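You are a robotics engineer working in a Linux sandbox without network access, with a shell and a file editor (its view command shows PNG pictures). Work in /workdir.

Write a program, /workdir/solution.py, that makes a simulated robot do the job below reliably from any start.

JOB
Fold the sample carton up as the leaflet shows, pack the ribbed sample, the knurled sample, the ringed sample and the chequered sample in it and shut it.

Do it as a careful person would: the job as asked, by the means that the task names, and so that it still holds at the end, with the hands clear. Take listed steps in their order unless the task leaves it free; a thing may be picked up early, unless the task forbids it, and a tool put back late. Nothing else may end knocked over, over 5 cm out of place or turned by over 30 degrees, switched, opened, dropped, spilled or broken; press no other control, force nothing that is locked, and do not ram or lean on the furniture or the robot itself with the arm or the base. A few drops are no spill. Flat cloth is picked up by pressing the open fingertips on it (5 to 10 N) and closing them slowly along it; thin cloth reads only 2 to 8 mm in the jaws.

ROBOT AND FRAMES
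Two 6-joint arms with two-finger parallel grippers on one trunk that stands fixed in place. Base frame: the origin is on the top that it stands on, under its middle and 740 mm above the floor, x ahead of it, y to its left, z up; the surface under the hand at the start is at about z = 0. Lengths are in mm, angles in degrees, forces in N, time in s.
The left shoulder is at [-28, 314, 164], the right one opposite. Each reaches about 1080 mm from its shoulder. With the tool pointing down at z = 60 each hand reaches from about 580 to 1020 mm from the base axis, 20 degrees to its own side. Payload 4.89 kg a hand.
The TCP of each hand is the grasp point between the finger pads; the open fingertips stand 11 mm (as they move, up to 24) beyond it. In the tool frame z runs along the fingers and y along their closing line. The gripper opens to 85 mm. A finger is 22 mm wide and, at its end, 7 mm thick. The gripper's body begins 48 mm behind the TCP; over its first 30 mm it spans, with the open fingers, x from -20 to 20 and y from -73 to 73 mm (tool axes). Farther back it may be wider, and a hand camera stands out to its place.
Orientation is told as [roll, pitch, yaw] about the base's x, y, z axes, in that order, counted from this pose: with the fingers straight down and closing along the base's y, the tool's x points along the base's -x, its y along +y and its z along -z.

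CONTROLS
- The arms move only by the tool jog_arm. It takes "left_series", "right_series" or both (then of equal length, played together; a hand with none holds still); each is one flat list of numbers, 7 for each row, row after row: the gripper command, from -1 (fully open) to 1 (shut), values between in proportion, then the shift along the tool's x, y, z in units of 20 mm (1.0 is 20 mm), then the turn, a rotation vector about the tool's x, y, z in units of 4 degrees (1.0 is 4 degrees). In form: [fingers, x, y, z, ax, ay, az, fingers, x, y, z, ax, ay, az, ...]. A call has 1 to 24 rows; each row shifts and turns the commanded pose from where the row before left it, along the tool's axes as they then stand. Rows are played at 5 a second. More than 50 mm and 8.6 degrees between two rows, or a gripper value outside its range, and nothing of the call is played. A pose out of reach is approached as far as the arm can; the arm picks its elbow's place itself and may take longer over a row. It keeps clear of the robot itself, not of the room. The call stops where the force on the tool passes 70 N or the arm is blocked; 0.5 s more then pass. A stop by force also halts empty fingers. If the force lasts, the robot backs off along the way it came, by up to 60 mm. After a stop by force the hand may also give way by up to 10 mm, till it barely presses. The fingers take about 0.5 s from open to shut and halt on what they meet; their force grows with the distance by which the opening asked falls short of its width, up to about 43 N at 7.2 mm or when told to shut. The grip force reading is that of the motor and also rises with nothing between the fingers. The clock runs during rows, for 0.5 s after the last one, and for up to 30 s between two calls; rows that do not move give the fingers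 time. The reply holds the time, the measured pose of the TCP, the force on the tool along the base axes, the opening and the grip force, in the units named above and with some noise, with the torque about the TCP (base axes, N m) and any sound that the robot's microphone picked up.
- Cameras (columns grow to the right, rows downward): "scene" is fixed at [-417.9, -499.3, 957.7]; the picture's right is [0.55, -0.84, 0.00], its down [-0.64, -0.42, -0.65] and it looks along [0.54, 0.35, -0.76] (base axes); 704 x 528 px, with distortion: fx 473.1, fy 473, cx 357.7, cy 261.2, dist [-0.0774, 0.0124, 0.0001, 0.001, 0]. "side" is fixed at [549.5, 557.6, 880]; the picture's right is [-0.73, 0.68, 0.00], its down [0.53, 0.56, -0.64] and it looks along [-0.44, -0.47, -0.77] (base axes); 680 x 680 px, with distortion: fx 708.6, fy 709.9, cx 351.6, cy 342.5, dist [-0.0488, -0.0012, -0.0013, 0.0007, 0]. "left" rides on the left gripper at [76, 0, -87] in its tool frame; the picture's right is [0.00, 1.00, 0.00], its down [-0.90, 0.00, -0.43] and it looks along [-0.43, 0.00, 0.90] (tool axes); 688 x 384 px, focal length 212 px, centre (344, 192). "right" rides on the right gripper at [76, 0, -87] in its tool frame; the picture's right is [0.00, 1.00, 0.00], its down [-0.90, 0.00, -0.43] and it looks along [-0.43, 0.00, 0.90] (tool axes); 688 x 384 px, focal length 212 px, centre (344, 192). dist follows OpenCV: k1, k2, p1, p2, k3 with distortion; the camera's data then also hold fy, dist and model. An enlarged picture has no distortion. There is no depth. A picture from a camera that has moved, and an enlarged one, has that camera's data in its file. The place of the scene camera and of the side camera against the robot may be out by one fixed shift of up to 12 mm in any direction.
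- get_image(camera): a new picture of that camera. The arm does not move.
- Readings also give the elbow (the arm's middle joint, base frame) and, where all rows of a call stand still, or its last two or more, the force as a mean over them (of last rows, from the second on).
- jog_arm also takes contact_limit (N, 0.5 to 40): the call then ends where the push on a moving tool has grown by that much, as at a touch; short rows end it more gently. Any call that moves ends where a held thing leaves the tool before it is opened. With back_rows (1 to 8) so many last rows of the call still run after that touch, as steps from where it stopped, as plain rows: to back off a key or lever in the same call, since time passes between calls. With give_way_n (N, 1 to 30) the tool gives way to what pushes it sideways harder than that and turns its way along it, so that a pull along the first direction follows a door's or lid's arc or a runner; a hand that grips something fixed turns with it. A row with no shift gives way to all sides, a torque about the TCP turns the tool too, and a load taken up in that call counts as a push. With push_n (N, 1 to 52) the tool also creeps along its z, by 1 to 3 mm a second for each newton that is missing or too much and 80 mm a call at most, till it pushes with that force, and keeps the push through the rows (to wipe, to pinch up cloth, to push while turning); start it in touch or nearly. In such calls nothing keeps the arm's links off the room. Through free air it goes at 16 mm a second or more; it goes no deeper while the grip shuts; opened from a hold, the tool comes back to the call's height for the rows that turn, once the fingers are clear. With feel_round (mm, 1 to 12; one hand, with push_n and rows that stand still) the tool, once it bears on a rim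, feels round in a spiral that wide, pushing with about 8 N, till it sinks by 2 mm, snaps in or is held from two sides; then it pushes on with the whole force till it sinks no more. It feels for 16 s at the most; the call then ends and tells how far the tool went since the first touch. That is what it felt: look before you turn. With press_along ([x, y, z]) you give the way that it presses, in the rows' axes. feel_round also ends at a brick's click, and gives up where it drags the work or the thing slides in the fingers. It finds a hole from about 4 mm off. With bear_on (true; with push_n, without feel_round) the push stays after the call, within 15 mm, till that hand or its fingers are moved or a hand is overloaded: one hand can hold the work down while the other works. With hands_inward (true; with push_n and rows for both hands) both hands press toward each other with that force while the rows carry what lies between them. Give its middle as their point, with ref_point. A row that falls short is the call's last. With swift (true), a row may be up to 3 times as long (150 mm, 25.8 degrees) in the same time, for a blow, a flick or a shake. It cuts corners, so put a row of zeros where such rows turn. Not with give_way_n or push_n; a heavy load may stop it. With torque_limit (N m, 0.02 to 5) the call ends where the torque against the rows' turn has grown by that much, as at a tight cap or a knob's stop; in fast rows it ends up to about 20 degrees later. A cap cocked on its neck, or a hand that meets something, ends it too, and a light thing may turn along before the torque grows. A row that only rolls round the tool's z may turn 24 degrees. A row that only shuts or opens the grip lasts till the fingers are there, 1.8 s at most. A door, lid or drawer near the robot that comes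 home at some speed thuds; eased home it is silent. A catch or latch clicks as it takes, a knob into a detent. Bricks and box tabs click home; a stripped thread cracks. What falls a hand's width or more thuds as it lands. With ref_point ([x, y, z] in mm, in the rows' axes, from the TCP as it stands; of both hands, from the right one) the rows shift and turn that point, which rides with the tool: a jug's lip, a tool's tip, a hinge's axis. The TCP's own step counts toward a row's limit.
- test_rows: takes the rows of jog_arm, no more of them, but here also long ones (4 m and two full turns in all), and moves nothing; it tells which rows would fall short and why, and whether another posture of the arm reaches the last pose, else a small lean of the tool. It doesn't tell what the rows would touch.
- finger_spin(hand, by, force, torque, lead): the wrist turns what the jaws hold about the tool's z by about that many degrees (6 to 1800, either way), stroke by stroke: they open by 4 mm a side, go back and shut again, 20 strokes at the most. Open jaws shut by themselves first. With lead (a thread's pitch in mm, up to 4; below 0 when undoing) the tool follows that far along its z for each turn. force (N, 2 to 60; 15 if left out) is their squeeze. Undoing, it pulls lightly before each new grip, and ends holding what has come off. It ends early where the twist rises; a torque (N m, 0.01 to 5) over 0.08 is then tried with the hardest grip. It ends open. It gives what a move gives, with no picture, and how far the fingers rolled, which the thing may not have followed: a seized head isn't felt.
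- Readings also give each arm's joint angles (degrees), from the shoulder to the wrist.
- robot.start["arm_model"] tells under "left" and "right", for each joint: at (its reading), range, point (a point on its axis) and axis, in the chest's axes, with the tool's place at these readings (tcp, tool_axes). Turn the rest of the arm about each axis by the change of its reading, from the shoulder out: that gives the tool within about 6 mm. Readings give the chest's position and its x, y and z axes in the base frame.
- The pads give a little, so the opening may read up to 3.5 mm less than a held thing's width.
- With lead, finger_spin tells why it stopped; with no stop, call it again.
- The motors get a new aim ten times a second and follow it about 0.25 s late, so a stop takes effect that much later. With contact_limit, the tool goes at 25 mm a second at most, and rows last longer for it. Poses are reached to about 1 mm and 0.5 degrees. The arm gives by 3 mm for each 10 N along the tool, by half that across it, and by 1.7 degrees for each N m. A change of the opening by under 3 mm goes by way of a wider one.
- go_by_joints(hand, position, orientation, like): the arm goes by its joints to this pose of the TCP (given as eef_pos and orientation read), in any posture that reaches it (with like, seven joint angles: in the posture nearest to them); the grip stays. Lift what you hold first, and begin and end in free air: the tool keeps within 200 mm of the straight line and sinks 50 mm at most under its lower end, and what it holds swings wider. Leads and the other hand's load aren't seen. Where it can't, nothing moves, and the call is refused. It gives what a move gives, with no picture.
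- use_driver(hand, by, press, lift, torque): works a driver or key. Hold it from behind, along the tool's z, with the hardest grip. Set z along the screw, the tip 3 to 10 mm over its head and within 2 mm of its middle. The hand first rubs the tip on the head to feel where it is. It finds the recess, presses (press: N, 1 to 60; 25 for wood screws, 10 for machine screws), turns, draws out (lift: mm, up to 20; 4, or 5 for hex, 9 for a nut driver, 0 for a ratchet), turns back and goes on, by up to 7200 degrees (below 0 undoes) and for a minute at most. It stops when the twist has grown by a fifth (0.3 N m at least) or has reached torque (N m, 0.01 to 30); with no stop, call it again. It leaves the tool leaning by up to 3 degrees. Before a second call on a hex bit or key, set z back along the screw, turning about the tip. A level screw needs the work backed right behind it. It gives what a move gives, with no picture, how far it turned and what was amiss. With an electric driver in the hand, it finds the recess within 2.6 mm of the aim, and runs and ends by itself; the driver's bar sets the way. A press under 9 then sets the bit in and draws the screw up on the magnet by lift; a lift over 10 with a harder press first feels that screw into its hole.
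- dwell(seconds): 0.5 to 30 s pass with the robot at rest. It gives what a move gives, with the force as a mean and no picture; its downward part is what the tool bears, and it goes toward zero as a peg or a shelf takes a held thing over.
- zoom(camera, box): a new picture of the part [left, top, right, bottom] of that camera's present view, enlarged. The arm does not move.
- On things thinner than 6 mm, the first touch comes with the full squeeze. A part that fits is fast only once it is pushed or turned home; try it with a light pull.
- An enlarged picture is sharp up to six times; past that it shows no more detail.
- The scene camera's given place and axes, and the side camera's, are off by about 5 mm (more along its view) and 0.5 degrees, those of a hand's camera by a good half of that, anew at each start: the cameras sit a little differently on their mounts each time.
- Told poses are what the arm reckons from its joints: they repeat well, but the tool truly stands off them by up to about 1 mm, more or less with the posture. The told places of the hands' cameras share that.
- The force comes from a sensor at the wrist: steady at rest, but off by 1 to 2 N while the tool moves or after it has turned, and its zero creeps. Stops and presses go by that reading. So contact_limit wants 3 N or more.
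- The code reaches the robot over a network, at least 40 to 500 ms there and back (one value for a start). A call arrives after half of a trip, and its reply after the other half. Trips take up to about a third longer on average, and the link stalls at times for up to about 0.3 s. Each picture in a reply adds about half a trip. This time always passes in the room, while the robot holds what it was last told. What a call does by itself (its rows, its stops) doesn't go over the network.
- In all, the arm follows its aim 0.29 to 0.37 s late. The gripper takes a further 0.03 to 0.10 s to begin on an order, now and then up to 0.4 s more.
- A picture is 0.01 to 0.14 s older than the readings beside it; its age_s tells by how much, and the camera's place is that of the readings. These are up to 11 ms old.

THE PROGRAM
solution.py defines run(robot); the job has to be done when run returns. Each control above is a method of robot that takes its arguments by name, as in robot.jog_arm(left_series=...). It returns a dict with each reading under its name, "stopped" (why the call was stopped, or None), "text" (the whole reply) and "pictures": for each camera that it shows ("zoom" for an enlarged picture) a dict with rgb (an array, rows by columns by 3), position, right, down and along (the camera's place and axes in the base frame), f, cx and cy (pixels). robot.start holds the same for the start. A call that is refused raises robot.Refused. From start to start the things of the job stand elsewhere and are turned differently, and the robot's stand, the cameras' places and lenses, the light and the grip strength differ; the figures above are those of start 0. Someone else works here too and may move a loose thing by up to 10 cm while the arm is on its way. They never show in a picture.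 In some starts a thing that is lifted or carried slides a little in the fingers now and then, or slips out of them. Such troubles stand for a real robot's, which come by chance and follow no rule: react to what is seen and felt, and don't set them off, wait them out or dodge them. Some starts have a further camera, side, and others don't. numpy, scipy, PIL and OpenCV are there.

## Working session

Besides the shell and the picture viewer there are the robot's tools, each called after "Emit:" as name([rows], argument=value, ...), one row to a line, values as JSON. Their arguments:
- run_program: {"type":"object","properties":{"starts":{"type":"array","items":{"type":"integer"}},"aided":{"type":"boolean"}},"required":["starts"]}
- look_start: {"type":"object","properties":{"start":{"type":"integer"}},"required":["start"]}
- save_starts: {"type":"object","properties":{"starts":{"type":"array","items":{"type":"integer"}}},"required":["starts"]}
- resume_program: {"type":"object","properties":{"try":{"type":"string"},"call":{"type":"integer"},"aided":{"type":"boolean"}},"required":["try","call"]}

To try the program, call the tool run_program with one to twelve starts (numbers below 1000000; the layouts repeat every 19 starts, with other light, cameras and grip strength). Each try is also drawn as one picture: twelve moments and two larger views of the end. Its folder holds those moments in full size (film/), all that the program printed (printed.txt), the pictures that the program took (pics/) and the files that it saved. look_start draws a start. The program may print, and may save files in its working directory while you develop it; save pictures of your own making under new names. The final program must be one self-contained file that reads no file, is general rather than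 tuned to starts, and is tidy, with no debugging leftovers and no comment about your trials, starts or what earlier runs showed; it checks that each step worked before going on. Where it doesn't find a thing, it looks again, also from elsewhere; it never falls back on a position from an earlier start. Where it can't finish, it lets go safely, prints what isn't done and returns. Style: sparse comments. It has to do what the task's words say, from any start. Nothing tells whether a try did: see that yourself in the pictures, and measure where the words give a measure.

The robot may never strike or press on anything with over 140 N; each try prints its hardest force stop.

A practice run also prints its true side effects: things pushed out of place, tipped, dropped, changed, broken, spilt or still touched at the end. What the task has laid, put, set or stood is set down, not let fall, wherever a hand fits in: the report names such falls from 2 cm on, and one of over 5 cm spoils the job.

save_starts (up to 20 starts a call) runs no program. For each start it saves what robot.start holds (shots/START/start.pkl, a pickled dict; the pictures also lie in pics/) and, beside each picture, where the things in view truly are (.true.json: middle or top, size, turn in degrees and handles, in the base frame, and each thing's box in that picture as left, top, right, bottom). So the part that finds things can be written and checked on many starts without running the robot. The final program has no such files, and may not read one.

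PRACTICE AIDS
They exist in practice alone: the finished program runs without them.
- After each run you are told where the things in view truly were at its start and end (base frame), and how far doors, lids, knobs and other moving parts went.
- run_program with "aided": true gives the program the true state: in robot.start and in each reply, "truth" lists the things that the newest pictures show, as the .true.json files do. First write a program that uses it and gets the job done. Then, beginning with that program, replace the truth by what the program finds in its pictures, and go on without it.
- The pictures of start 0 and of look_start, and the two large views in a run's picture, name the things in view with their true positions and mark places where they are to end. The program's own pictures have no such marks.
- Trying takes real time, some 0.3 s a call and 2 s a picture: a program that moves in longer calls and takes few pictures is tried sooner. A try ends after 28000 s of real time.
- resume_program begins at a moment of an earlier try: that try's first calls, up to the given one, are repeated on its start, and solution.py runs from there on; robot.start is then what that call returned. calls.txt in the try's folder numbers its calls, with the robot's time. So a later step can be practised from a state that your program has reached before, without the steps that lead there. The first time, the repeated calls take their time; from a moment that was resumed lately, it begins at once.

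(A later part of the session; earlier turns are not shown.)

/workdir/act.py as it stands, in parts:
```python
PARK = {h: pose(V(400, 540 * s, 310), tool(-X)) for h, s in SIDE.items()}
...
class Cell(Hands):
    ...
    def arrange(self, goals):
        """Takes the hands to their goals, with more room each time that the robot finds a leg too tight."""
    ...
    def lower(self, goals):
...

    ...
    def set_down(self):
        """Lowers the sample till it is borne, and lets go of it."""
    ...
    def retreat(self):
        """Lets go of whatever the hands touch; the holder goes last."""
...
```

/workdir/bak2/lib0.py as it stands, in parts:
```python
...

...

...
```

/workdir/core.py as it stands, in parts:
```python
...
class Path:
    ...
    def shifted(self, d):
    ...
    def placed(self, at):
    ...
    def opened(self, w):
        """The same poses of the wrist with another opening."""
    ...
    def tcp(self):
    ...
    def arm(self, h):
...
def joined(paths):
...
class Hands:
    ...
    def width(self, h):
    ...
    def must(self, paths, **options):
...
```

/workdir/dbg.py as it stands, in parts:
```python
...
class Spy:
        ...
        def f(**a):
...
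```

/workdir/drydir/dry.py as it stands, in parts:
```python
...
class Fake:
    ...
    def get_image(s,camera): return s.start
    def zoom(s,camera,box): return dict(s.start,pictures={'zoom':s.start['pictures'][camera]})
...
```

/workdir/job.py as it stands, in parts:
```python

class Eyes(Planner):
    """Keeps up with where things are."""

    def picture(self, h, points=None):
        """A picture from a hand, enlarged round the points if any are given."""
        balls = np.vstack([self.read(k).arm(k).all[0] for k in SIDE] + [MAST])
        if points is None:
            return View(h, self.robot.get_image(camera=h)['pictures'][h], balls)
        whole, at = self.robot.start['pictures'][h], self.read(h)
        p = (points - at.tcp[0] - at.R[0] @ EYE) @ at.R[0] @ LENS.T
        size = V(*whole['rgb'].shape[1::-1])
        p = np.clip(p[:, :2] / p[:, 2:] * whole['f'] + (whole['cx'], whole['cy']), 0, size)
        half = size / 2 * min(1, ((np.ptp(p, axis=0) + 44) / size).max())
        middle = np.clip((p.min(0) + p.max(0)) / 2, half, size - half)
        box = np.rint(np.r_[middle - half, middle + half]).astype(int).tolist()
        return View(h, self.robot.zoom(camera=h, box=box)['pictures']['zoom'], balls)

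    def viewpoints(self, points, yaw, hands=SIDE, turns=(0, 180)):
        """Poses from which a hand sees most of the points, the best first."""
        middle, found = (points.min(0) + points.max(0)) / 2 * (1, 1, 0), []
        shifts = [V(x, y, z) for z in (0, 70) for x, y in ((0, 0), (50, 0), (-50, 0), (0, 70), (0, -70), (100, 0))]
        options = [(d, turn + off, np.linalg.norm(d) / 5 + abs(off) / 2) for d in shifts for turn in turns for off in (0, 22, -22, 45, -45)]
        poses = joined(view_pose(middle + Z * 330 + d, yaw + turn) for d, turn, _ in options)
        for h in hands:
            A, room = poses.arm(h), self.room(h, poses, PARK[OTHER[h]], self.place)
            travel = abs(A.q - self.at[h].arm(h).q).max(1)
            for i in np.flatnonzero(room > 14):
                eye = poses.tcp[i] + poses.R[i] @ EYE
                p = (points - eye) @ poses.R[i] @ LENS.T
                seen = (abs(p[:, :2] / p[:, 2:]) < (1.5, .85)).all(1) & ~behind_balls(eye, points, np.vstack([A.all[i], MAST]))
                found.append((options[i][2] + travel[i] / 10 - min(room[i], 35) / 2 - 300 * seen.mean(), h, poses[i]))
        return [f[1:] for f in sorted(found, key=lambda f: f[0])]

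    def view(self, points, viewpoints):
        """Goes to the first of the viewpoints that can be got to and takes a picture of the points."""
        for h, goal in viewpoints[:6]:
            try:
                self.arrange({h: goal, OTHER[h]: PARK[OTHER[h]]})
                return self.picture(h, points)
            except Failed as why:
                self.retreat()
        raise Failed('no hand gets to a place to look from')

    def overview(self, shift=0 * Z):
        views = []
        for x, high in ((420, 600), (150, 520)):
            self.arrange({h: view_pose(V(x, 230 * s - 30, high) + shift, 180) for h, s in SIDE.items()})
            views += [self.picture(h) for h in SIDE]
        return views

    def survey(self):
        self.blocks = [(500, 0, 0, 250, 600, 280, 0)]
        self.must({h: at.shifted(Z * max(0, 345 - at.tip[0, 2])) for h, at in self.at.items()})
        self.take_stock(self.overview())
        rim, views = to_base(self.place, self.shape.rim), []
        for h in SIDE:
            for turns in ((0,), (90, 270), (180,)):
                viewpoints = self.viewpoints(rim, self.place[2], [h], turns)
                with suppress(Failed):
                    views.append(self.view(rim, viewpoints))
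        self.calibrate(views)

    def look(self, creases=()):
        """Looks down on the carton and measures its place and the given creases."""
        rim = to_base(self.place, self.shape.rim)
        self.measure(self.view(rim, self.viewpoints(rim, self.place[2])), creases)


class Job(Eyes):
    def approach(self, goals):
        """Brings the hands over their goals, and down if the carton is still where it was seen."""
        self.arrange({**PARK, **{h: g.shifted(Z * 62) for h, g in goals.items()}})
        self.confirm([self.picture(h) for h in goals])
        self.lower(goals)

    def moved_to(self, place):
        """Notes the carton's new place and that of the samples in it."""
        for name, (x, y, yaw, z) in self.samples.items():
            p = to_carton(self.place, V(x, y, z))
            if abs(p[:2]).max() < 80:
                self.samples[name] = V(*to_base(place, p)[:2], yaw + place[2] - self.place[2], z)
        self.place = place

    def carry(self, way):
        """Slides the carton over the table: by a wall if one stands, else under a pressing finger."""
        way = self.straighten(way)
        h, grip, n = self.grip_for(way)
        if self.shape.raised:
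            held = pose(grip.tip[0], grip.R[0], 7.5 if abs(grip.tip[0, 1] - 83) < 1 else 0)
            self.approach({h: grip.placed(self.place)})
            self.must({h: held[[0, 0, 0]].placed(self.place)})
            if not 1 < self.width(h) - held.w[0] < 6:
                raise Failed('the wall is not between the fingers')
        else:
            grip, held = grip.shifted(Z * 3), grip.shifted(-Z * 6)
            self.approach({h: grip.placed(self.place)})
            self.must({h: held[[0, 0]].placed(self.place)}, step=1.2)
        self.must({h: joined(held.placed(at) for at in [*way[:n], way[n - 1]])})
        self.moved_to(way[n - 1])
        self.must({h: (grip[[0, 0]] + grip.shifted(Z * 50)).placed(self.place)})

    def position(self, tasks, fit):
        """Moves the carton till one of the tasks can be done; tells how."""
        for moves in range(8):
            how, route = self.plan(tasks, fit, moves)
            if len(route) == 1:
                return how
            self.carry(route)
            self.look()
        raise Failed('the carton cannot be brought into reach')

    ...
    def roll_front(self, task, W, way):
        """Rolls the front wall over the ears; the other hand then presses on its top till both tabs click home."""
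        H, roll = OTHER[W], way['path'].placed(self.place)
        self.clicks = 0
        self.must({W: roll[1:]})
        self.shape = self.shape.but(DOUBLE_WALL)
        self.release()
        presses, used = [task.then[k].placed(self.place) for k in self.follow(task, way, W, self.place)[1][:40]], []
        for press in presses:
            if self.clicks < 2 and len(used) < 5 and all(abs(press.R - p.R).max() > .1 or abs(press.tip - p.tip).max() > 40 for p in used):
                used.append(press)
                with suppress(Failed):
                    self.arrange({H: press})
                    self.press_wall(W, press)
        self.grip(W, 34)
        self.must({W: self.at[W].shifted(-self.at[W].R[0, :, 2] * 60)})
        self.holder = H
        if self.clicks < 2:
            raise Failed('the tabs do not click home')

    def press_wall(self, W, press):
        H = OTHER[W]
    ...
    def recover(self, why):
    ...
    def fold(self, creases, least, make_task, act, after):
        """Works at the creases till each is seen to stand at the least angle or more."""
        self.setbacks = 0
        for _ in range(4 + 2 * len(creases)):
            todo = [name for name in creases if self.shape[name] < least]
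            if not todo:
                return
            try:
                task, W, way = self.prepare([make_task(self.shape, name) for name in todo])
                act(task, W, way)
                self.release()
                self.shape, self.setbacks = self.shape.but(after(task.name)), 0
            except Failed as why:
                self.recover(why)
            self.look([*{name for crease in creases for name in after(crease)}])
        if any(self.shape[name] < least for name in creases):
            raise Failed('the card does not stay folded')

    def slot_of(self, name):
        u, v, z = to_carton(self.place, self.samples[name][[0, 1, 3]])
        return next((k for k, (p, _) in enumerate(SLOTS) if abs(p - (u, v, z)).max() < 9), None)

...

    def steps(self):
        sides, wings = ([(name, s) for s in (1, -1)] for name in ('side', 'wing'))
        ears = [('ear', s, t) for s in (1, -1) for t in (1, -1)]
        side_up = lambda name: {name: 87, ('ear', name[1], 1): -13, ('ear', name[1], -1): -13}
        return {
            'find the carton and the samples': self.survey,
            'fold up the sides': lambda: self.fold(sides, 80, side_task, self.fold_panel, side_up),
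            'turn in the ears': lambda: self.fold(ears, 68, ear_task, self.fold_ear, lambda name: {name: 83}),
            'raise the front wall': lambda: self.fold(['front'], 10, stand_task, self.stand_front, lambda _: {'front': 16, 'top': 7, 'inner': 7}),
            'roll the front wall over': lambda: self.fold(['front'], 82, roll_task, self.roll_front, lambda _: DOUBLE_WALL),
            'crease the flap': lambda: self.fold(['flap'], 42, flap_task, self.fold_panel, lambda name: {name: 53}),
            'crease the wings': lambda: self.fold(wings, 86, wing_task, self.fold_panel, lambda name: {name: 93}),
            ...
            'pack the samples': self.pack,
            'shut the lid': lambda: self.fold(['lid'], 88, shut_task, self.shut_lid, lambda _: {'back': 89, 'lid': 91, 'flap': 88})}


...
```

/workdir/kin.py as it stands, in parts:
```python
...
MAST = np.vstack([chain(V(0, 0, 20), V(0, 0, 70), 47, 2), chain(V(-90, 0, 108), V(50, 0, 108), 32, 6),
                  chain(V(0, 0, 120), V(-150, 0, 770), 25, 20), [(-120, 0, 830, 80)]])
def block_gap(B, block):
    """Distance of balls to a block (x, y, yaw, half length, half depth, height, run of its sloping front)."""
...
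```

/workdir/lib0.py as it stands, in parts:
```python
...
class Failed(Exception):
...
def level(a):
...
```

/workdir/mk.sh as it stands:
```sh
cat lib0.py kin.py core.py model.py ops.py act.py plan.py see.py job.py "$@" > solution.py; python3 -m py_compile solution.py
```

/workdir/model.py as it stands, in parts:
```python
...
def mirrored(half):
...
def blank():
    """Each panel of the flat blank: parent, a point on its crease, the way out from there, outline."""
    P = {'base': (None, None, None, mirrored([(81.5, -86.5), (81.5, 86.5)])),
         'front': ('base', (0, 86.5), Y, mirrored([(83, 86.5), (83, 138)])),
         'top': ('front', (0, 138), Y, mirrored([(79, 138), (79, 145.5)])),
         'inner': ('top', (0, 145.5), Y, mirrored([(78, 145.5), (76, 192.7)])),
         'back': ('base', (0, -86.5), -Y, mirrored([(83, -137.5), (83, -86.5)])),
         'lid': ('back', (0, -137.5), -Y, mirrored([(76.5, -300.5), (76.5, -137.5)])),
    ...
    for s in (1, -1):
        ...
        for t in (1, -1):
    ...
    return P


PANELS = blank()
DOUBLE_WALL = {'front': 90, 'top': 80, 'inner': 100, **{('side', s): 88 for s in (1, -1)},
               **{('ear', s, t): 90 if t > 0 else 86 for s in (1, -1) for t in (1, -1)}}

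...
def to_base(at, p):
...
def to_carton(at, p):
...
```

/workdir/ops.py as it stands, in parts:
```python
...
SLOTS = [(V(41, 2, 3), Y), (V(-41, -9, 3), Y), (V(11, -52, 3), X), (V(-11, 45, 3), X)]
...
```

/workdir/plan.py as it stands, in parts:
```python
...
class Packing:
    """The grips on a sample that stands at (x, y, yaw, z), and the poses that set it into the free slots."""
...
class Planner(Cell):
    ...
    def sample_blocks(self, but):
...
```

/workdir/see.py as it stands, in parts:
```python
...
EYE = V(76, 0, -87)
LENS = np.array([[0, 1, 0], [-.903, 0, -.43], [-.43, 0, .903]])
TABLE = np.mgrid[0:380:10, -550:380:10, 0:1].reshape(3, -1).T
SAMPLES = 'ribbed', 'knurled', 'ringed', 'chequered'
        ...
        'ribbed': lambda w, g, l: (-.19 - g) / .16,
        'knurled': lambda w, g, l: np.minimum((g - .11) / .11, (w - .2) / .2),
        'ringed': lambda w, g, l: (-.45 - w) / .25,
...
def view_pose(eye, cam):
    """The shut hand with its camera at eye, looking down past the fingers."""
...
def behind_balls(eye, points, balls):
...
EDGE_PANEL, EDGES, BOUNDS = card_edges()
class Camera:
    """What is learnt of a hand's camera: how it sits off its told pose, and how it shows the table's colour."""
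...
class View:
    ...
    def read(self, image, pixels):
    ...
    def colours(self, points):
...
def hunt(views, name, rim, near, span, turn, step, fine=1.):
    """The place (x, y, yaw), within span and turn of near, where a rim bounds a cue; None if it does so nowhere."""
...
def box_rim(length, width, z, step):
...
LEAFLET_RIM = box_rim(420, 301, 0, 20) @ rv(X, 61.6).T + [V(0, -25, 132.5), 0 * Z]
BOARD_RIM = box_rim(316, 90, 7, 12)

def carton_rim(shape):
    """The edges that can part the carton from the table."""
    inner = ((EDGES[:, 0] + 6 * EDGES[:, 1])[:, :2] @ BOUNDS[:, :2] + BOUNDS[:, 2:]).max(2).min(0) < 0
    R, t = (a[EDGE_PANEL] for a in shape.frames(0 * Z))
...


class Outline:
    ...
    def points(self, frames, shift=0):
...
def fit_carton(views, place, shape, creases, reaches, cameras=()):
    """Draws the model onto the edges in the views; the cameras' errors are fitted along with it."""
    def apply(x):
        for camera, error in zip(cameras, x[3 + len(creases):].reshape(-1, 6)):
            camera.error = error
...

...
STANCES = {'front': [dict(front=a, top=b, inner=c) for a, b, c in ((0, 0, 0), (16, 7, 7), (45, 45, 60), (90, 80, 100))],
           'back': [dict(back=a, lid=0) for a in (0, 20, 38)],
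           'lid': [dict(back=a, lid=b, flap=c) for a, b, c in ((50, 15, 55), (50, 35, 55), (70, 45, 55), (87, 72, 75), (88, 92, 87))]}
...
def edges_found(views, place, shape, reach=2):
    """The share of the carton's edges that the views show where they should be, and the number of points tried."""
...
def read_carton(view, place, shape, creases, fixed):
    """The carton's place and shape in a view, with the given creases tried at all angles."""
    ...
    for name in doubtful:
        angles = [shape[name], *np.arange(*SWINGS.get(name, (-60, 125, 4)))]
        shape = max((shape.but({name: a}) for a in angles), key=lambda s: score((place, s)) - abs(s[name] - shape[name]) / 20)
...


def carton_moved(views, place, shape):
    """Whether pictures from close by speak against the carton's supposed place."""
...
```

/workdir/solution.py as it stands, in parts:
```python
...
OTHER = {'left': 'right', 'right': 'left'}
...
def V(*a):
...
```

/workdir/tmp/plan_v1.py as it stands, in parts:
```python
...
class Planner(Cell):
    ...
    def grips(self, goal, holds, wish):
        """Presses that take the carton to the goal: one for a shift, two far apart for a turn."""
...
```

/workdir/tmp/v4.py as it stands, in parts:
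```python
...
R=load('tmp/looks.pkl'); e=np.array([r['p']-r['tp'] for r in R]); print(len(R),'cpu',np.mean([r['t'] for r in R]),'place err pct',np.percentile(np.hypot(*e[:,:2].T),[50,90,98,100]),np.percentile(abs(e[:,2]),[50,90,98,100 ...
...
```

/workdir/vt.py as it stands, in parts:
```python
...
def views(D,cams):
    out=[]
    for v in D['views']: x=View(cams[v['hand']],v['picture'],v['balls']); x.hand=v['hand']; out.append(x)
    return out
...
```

```bash
cd /workdir && python3 - <<'EOF'
def sub(f, a, b):
    s = open(f).read(); assert s.count(a) == 1, (f, a); open(f, 'w').write(s.replace(a, b))
sub('model.py', "mirrored([(83, -137.5), (83, -86.5)])", "mirrored([(81, -137.5), (81, -86.5)])")
sub('model.py', "mirrored([(83, 86.5), (83, 138)])", "mirrored([(82, 86.5), (82, 138)])")
sub('model.py', "('side', s): 88 for s", "('side', s): 89.5 for s")
sub('model.py', "90 if t > 0 else 86", "90 if t > 0 else 85")
sub('see.py', "SWINGS.get(name, (-60, 125, 4))", "SWINGS.get(name, (-60 * (name[0] == 'ear'), 125, 4))")
sub('see.py', "np.minimum((g - .11) / .11, (w - .2) / .2)", "np.minimum((g - .085) / .07, (w - .2) / .15)")

s = open('job.py').read()
a, b = s.index('class Eyes('), s.index('class Job(')
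s = s[:a] + '''class Eyes(Planner):
    """Keeps up with where things are."""

    def __init__(self, robot):
        super().__init__(robot)
        self.cameras = {h: Camera() for h in SIDE}
        self.creases, self.latched, self.sure = [], False, False

    def picture(self, h, points=None):
        """A picture from a hand, enlarged round the points if any are given."""
        balls = np.vstack([self.read(k).arm(k).all[0] for k in SIDE] + [MAST])
        if points is None:
            return View(self.cameras[h], self.robot.get_image(camera=h)['pictures'][h], balls)
        whole, at = self.robot.start['pictures'][h], self.read(h)
        p = (points - at.tcp[0] - at.R[0] @ EYE) @ at.R[0] @ LENS.T
        size = V(*whole['rgb'].shape[1::-1])
        p = np.clip(p[:, :2] / np.maximum(p[:, 2:], 1) * whole['f'] + (whole['cx'], whole['cy']), 0, size)
        half = size / 2 * min(1, ((np.ptp(p, axis=0) + 44) / size).max())
        middle = np.clip((p.min(0) + p.max(0)) / 2, half, size - half)
        box = np.rint(np.r_[middle - half, middle + half]).astype(int).tolist()
        return View(self.cameras[h], self.robot.zoom(camera=h, box=box)['pictures']['zoom'], balls)

    def viewpoints(self, points, hands=SIDE, turns=(0, 180), aside=0 * Z):
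        """Poses from which a hand sees most of the points, the best first."""
        middle, found = (points.min(0) + points.max(0)) / 2 * (1, 1, 0) + aside, []
        shifts = [V(x, y, z) for z in (0, 70, 140) for x, y in ((0, 0), (50, 0), (-50, 0), (0, 70), (0, -70), (100, 0))]
        options = [(d, turn + off, np.linalg.norm(d) / 5 + abs(off) / 2) for d in shifts for turn in turns for off in (0, 22, -22, 45, -45)]
        poses = joined(view_pose(middle + Z * 330 + d, self.place[2] + turn) for d, turn, _ in options)
        for h in hands:
            A, room = poses.arm(h), self.room(h, poses, PARK[OTHER[h]], self.place)
            travel = abs(A.q - self.at[h].arm(h).q).max(1)
            for i in np.flatnonzero(room > 14):
                eye = poses.tcp[i] + poses.R[i] @ EYE
                p = (points - eye) @ poses.R[i] @ LENS.T
                seen = (abs(p[:, :2]) < p[:, 2:] * (1.5, .85)).all(1) & ~behind_balls(eye, points, np.vstack([A.all[i], MAST]))
                found.append((options[i][2] + travel[i] / 10 - min(room[i], 35) / 2 - 300 * seen.mean(), h, poses[i]))
        return [f[1:] for f in sorted(found, key=lambda f: f[0])]

    def go_look(self, points, **options):
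        """Takes a hand to the best viewpoint that it can get to; tells which hand."""
        for h, goal in self.viewpoints(points, **options)[:24:3]:
            try:
                self.arrange({h: goal, OTHER[h]: PARK[OTHER[h]]})
                return h
            except Failed:
                self.retreat()
        raise Failed('no hand gets to a place to look from')

    def overview(self, shift):
        views = []
        for x, high in ((420, 600), (150, 520)):
            with suppress(Failed):
                self.arrange({h: view_pose(V(x, 230 * s - 30, high) + shift, 180) for h, s in SIDE.items()})
            views += [self.picture(h) for h in SIDE]
        return views

    def survey(self):
        """Finds the things from high up, and learns the cameras' errors from the flat blank."""
        self.blocks, views = [(500, 0, 0, 250, 600, 280, 0)], []
        self.must({h: at.shifted(Z * max(0, 345 - at.tip[0, 2])) for h, at in self.at.items()})
        for shift in OVERVIEWS:
            views += self.overview(shift)
            for camera in self.cameras.values():
                camera.table = np.median(np.vstack([v.colours(TABLE) for v in views if v.camera is camera]), 0)
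            place = hunt(views, 'card', carton_rim(self.shape), V(210, 50, 0), (240, 400), 180, 16, 2)
            if place is not None and self.take_stock(views):
                self.place = place
                self.calibrate()
                self.take_stock(views)
                return self.look()
        raise Failed('the blank, the leaflet and the four samples are not all to be seen')

    def take_stock(self, views):
        leaflet = hunt(views, 'paper', LEAFLET_RIM, V(400, 0, -90), (200, 400), 90, 20, 3)
        coloured = [hunt(views, name, sample_rim(7), V(250, -100, 0), (300, 500), 45, 12, 3) for name in SAMPLES[:3]]
        coloured = [at for at in coloured if at is not None]
        if leaflet is None or not coloured:
            return False
        board = hunt(views, 'board', BOARD_RIM, np.median(coloured, 0), (130, 130), 90, 9, 3)
        if board is None:
            return False
        self.blocks = [(*leaflet, 210, 96.5, 270, 146), (*board, 158, 45, 25, 0)]
        return all([self.find_sample(views, name, board, 220) for name in SAMPLES])

    def calibrate(self):
        for _ in range(3):
            views = []
            for h, turns in ((h, turns) for h in SIDE for turns in ((0,), (90, 270), (180,))):
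                rim = to_base(self.place, self.shape.rim)
                with suppress(Failed):
                    view = self.picture(self.go_look(rim, hands=[h], turns=turns), rim)
                    place, _ = fit_carton([view], self.place, self.shape, [], (24, 12, 6, 3))
                    if edges_found([view], place, self.shape, 5)[0] > .7 and abs(place - self.place).max() < 20:
                        views.append(view)
                    elif self.look() and abs(place - self.place).max() > 20:
                        views = []
            self.place, _ = fit_carton(views, self.place, self.shape, [], (20, 10, 6, 4, 3, 2, 2), [*self.cameras.values()])
            if all(edges_found([v], self.place, self.shape)[0] > .8 for v in views) and len({v.camera for v in views}) == 2:
                return
            self.look()

    def moved_to(self, place):
        """Notes the carton's new place and that of the samples in it."""
        for name, (x, y, yaw, z) in self.samples.items():
            p = to_carton(self.place, V(x, y, z))
            if abs(p[:2]).max() < 75:
                self.samples[name] = V(*to_base(place, p)[:2], yaw + place[2] - self.place[2], z)
        self.place = place

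    def measure(self, view, place):
        """Fits the carton to a view from a guess of its place; tells the share of its edges that is found."""
        place, shape = read_carton(view, place, self.shape, self.creases, DOUBLE_WALL if self.latched else ())
        found, tried = edges_found([view], place, shape)
        return found * min(1, tried / 130), place, shape

    def look(self):
        """Looks down on the carton and measures its place and creases; seeks it if it is not where it was."""
        for attempt, aside in enumerate((0 * Z, 0 * Z, V(70, 60, 40), V(60, -90, 70), V(-40, 90, 110))):
            rim = to_base(self.place, self.shape.rim)
            h = self.go_look(rim, aside=aside)
            view = self.picture(h, rim)
            found, place, shape = self.measure(view, self.place)
            if found > .82 - .05 * attempt:
                self.sure = abs(place - self.place).max() < 3
                self.moved_to(place)
                self.shape = shape
                return view
            wide = [self.picture(h)] + (self.overview(OVERVIEWS[attempt - 1]) if attempt > 1 else [])
            guess = hunt(wide, 'card', carton_rim(self.shape), self.place, (140, 140), 50, 12, 3)
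            if guess is not None:
                better, place, shape = self.measure(wide[0], guess)
                if better > found:
                    self.moved_to(place)
                    self.shape = shape
        raise Failed('the carton cannot be made out')

    def floor_at(self, at):
        if block_gap(V(*at[:2], 0, 0)[None], self.blocks[1]) < 0:
            return 7
        uv = to_carton(self.place, V(*at[:2], 0))[:2] if self.place is not None else V(999, 999)
        under = (uv @ BOUNDS[:, :2] + BOUNDS[:, 2]).max(1) < 0
        return 3 * any(on and name not in self.shape.raised for name, on in zip(PANELS, under))

    def find_sample(self, views, name, near, span):
        """Notes where the sample stands, if the views show it within span of near."""
        at = hunt(views, name, sample_rim(self.floor_at(near)), near[:3], (span, span), 45, 8, 2)
        if at is not None:
            at = hunt(views, name, sample_rim(self.floor_at(at)), at, (10, 10), 8, 4, .5)
        if at is not None:
            self.samples[name] = V(*at, self.floor_at(at))
        return at is not None

    def seek_sample(self, name):
        """Looks for a sample that is not where it was: from above, then slantwise from all round."""
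        last = self.samples[name]
        around = V(*last[:2], 10) + np.mgrid[-110:111:55, -110:111:55, 0:1].reshape(3, -1).T
        for aside in (0 * Z, *(level(a) * 190 for a in (-90, 0, -45, 90, -135, 45))):
            with suppress(Failed):
                views = [self.picture(self.go_look(around, turns=(0, 90, 180, 270), aside=aside))]
                if self.find_sample(views, name, last, 170):
                    return self.find_board(views)
        for shift in OVERVIEWS:
            if self.find_sample(self.overview(shift), name, V(250, 0, 0), 480):
                return
        raise Failed('the %s sample is nowhere to be seen' % name)

    def find_board(self, views):
        board = hunt(views, 'board', BOARD_RIM, V(*self.blocks[1][:3]), (120, 120), 30, 9, 3)
        if board is not None and abs(np.cross(level(board[2]), board - self.blocks[1][:3])[2]) > 12:
            self.blocks[1] = (*board, *self.blocks[1][3:])


''' + s[b:]
a, b = s.index('    def moved_to(self, place):', s.index('class Job(')), s.index('    def carry(self')
s = s[:a] + s[b:]
s = s.replace("""        self.confirm([self.picture(h) for h in goals])
        self.lower(goals)
""", """        self.confirm(goals)
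        self.lower(goals)

    def confirm(self, hands):
        # After an alarm that a fresh look did not bear out, the look counts.
        alarm = carton_moved([self.picture(h) for h in hands], self.place, self.shape)
        self.alarmed = alarm and not (self.alarmed and self.sure)
        if self.alarmed:
            raise Failed('the carton is not where it was')
""")
s = s.replace("self.creases, self.latched, self.sure = [], False, False", "self.creases = []\n        self.latched = self.sure = self.alarmed = False")
s = s.replace("""        self.setbacks = 0
        for _ in range(4 + 2 * len(creases)):""", """        self.setbacks, self.creases = 0, [name for crease in creases for name in after(crease)]
        for _ in range(4 + 2 * len(creases)):""")
s = s.replace("self.look([*{name for crease in creases for name in after(crease)}])", "self.look()")
s = s.replace("""            raise Failed('the tabs do not click home')
""", """            raise Failed('the tabs do not click home')
        self.latched = True
""")
a, b = s.index('    def slot_of(self'), s.index('    def steps(self')
s = s[:a] + '''    def inside(self, name):
        """How far the sample in the carton keeps off where the wings and the flap come down; None if it is not in it."""
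        x, y, yaw, _ = self.samples[name]
        u, v, _ = to_carton(self.place, to_base((x, y, yaw), sample_rim(0)[:, 0])).T
        if max(abs(u).max(), abs(v).max()) < 90:
            return min(72 - abs(u).max(), 73 - v.max())

    def holding(self, h):
        if not 40 < self.width(h) < 50:
            raise Failed('the sample is not between the fingers')

    def free_slots(self, name):
        others = [to_carton(self.place, V(*b[:2], 0)) for b in self.sample_blocks(name)]
        free = [all(abs(p - q)[:2].max() > 44 for q in others) for p, _ in SLOTS]
        # The fingers at a side slot reach over the next end slot, so the side slots are filled first.
        slots = [slot for k, slot in enumerate(SLOTS) if free[k] and (k < 2 or not free[k - 2])]
        if not slots:
            raise Failed('there is no free place in the carton')
        return slots

    def pack_sample(self, name):
        task, h, i, j = self.position([Packing(name, self.samples[name], self.shape, self.free_slots(name))], self.fit_sample)
        self.tried[name, h, i] += 1
        seen, grip, put = self.samples[name], task.grips[i].opened(64), task.puts[j].placed(self.place).opened(36)
        self.arrange({**PARK, h: grip.placed(seen).shifted(Z * 62)})
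        views = [self.picture(h)]
        if not self.find_sample(views, name, seen, 130):
            self.seek_sample(name)
        if abs(self.samples[name] - seen).max() > 12 or abs(self.samples[name] - seen)[3] > 0:
            self.find_board(views)
            raise Failed('the sample is not where it was')
        self.lower({h: grip.placed(self.samples[name])})
        self.grip(h, 36)
        self.holding(h)
        self.loaded, self.picked, self.handled = h, self.at[h], True
        self.must({h: self.at[h].shifted(Z * 20)}, step=10, carrying=True)
        self.arrange({h: put.shifted(Z * 75)})
        self.holding(h)
        self.confirm([h])
        self.must({h: put.shifted(Z * 30)}, step=22, carrying=True)
        self.set_down()

    def pack(self):
        """Puts each sample into a slot; one that ends up in the lid's way is set again."""
        self.setbacks, self.creases = 0, []
        for _ in range(14):
            room = {name: self.inside(name) for name in SAMPLES}
            todo = [name for name in SAMPLES if room[name] is not None and room[name] < 0 and self.tried[name] < 2]
            todo += sorted((name for name in SAMPLES if room[name] is None), key=lambda name: self.tried[name])
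            if not todo:
                return
            self.handled = False
            try:
                self.pack_sample(todo[0])
            except Failed as why:
                self.recover(why)
                self.tried[todo[0]] += 1
            view = self.look()
            for name in SAMPLES:
                if not self.find_sample([view], name, self.place, 64) and name == todo[0] and self.handled:
                    self.seek_sample(name)
        raise Failed('not all samples are in the carton')

''' + s[b:]
s = s.replace("lambda _: {'back': 89, 'lid': 91, 'flap': 88})}", "lambda _: STANCES['lid'][1])}")
open('job.py', 'w').write(s)
sub('see.py', """

def carton_rim(""", """

def sample_rim(floor):
    return box_rim(46, 46, floor + 16.5, 4)


def carton_rim(""")
sub('see.py', "TABLE = np.mgrid", "OVERVIEWS = 0 * Z, V(-70, -110, 40), V(40, 100, -40), V(-40, 0, 90)\nTABLE = np.mgrid")
sub('see.py', """    def apply(x):
        for camera""", """    if not views:
        raise Failed('the carton is not in view')

    def apply(x):
        for camera""")
EOF
sed -i "s/x=View(cams\[v\['hand'\]\]/x=View(cams[v['hand']]/" vt.py
export OMP_NUM_THREADS=1 OPENBLAS_NUM_THREADS=1; python3 tmp/v1.py >/dev/null; python3 tmp/v8.py; python3 tmp/v3.py 060_; python3 tmp/v4.py | cut -c1-130 | grep -v "wt\* [34]\|060/44\|060/48" | tail -45
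```

```text
miss 060_start40/d408_look.pkl chequered 0.0
off 060_start40/d433_look.pkl knurled [-0.5 -5.   1. ]
off 060_start42/d412_spot.pkl ringed [ 4.   1.  -0.4]
('look', 'chequered') 30  [1.8 2.6 3.8 1.1 2.2 4.3]
('look', 'knurled') 51  [1.6 2.7 5.  0.3 2.1 3.3]
('look', 'ribbed') 78  [1.5 2.5 3.5 0.5 1.3 2.2]
('look', 'ringed') 40  [1.3 2.2 3.  0.5 1.1 2.3]
('spot', 'chequered') 10  [1.5 2.6 3.5 0.4 0.4 0.7]
('spot', 'knurled') 12  [1.7 3.1 3.6 0.4 1.3 1.8]
('spot', 'ribbed') 13  [1.5 2.4 3.5 0.4 0.7 0.7]
('spot', 'ringed') 9  [2.1 3.7 4.1 0.7 0.7 0.7]
330 cpu 1.6844226311606056 place err pct [ 1.1  2.3  3.1 89.3] [ 0.2  0.5  0.8 27.7] q [31.4 85.2 94.9 98. ]
060/33/d132 [-0.1  0.6  0.4] q0.92 rfe -10/-34
060/33/d432 [-0.3  0.9  0.5] q0.96 lf* 69/91
060/39/d098 [ 1.  -1.9 -0.5] q0.98 rfe* -0/-14
060/39/d374 [ 1.1 -1.8 -0.2] q0.96 lf* 35/-26 lid* 41/51
060/39/d387 [ 1.7  0.1 -0.3] q0.82 lf* 44/-26 lid* 40/51
060/39/d400 [ 1.9  0.1 -0.3] q0.83 lf* 40/-26 lid* 42/51
060/39/d420 [  1.8 -78.9  -0.3] q0.54 lf* 64/-24 bw* 70/50
060/40/d452 [ 0.7 -0.3  0.3] q0.96 lf* 63/86
060/41/d234 [ 0.6 -0.2 -0.4] q0.99 wt* 51/79
060/42/d057 [-0.6 -1.3  0.4] q0.96 lbe* -12/1
060/43/d551 [ 1.1 -9.8 -0.7] q0.93 bw* 75/62 lid* 38/51
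060/47/d125 [-0.1  0.5  0.3] q0.91 rfe -10/-48
060/47/d240 [1.6 0.1 0.4] q0.87 wt* 56/81 iw* -2/98
060/50/d451 [ 0.1 -2.2  0.3] q0.96 lf* 63/86
060/54/d437 [-0.1  0.9  1.3] q0.94 llw 106/91 bw* 47/32 lid* -13/-1
060/54/d482 [-23.1 -86.2   9.3] q0.31 bw* 60/40 lid* 30/11
side 593 [-1.  -0.6  0.3  1.   3.3]
ear 922 [-3.8 -1.5 -0.1  3.6  5.8]
front 34 [0.3 0.5 2.  4.  4.2]
top 150 [-38.  -12.   -2.4   1.3   2.4]
inner 74 [-84.4 -10.    0.    3.7  26.3]
wing 281 [-3.  -0.7  0.2  3.6  4.3]
flap 112 [-18.   -0.3   1.4   3.9  69.5]
back 101 [-3.3 -2.5 -0.5  0.6 19.8]
lid 109 [-12.8  -1.1   0.6   3.8   4.7]
```

```bash
cd /workdir; ls; wc -l *.py; cat mk.sh
```

```text
__pycache__
a.png
act.py
aid.py
b.png
bak
bak2
c.png
chk.py
chk2.py
core.py
dbg.py
dry.py
drydir
drys.sh
e.py
job.py
kin.py
last.sh
layouts.py
lg.sh
lib0.py
log.txt
mk.sh
mkres.py
model.py
mont.py
ops.py
pics
pk.py
plan.py
probe.py
r.png
res.py
res_tab.py
runs
see.py
shots
solution.py
start0
tmp
vis.py
vt.py
   173 act.py
    35 aid.py
    20 chk.py
    22 chk2.py
   139 core.py
    83 dbg.py
    41 dry.py
     9 e.py
   429 job.py
   121 kin.py
    11 layouts.py
    53 lib0.py
     8 mkres.py
    98 model.py
    12 mont.py
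   177 ops.py
    10 pk.py
   231 plan.py
    44 probe.py
    26 res.py
     5 res_tab.py
   287 see.py
  1424 solution.py
    16 vis.py
    28 vt.py
  3502 total
cat lib0.py kin.py core.py model.py ops.py act.py plan.py see.py job.py "$@" > solution.py; python3 -m py_compile solution.py
```

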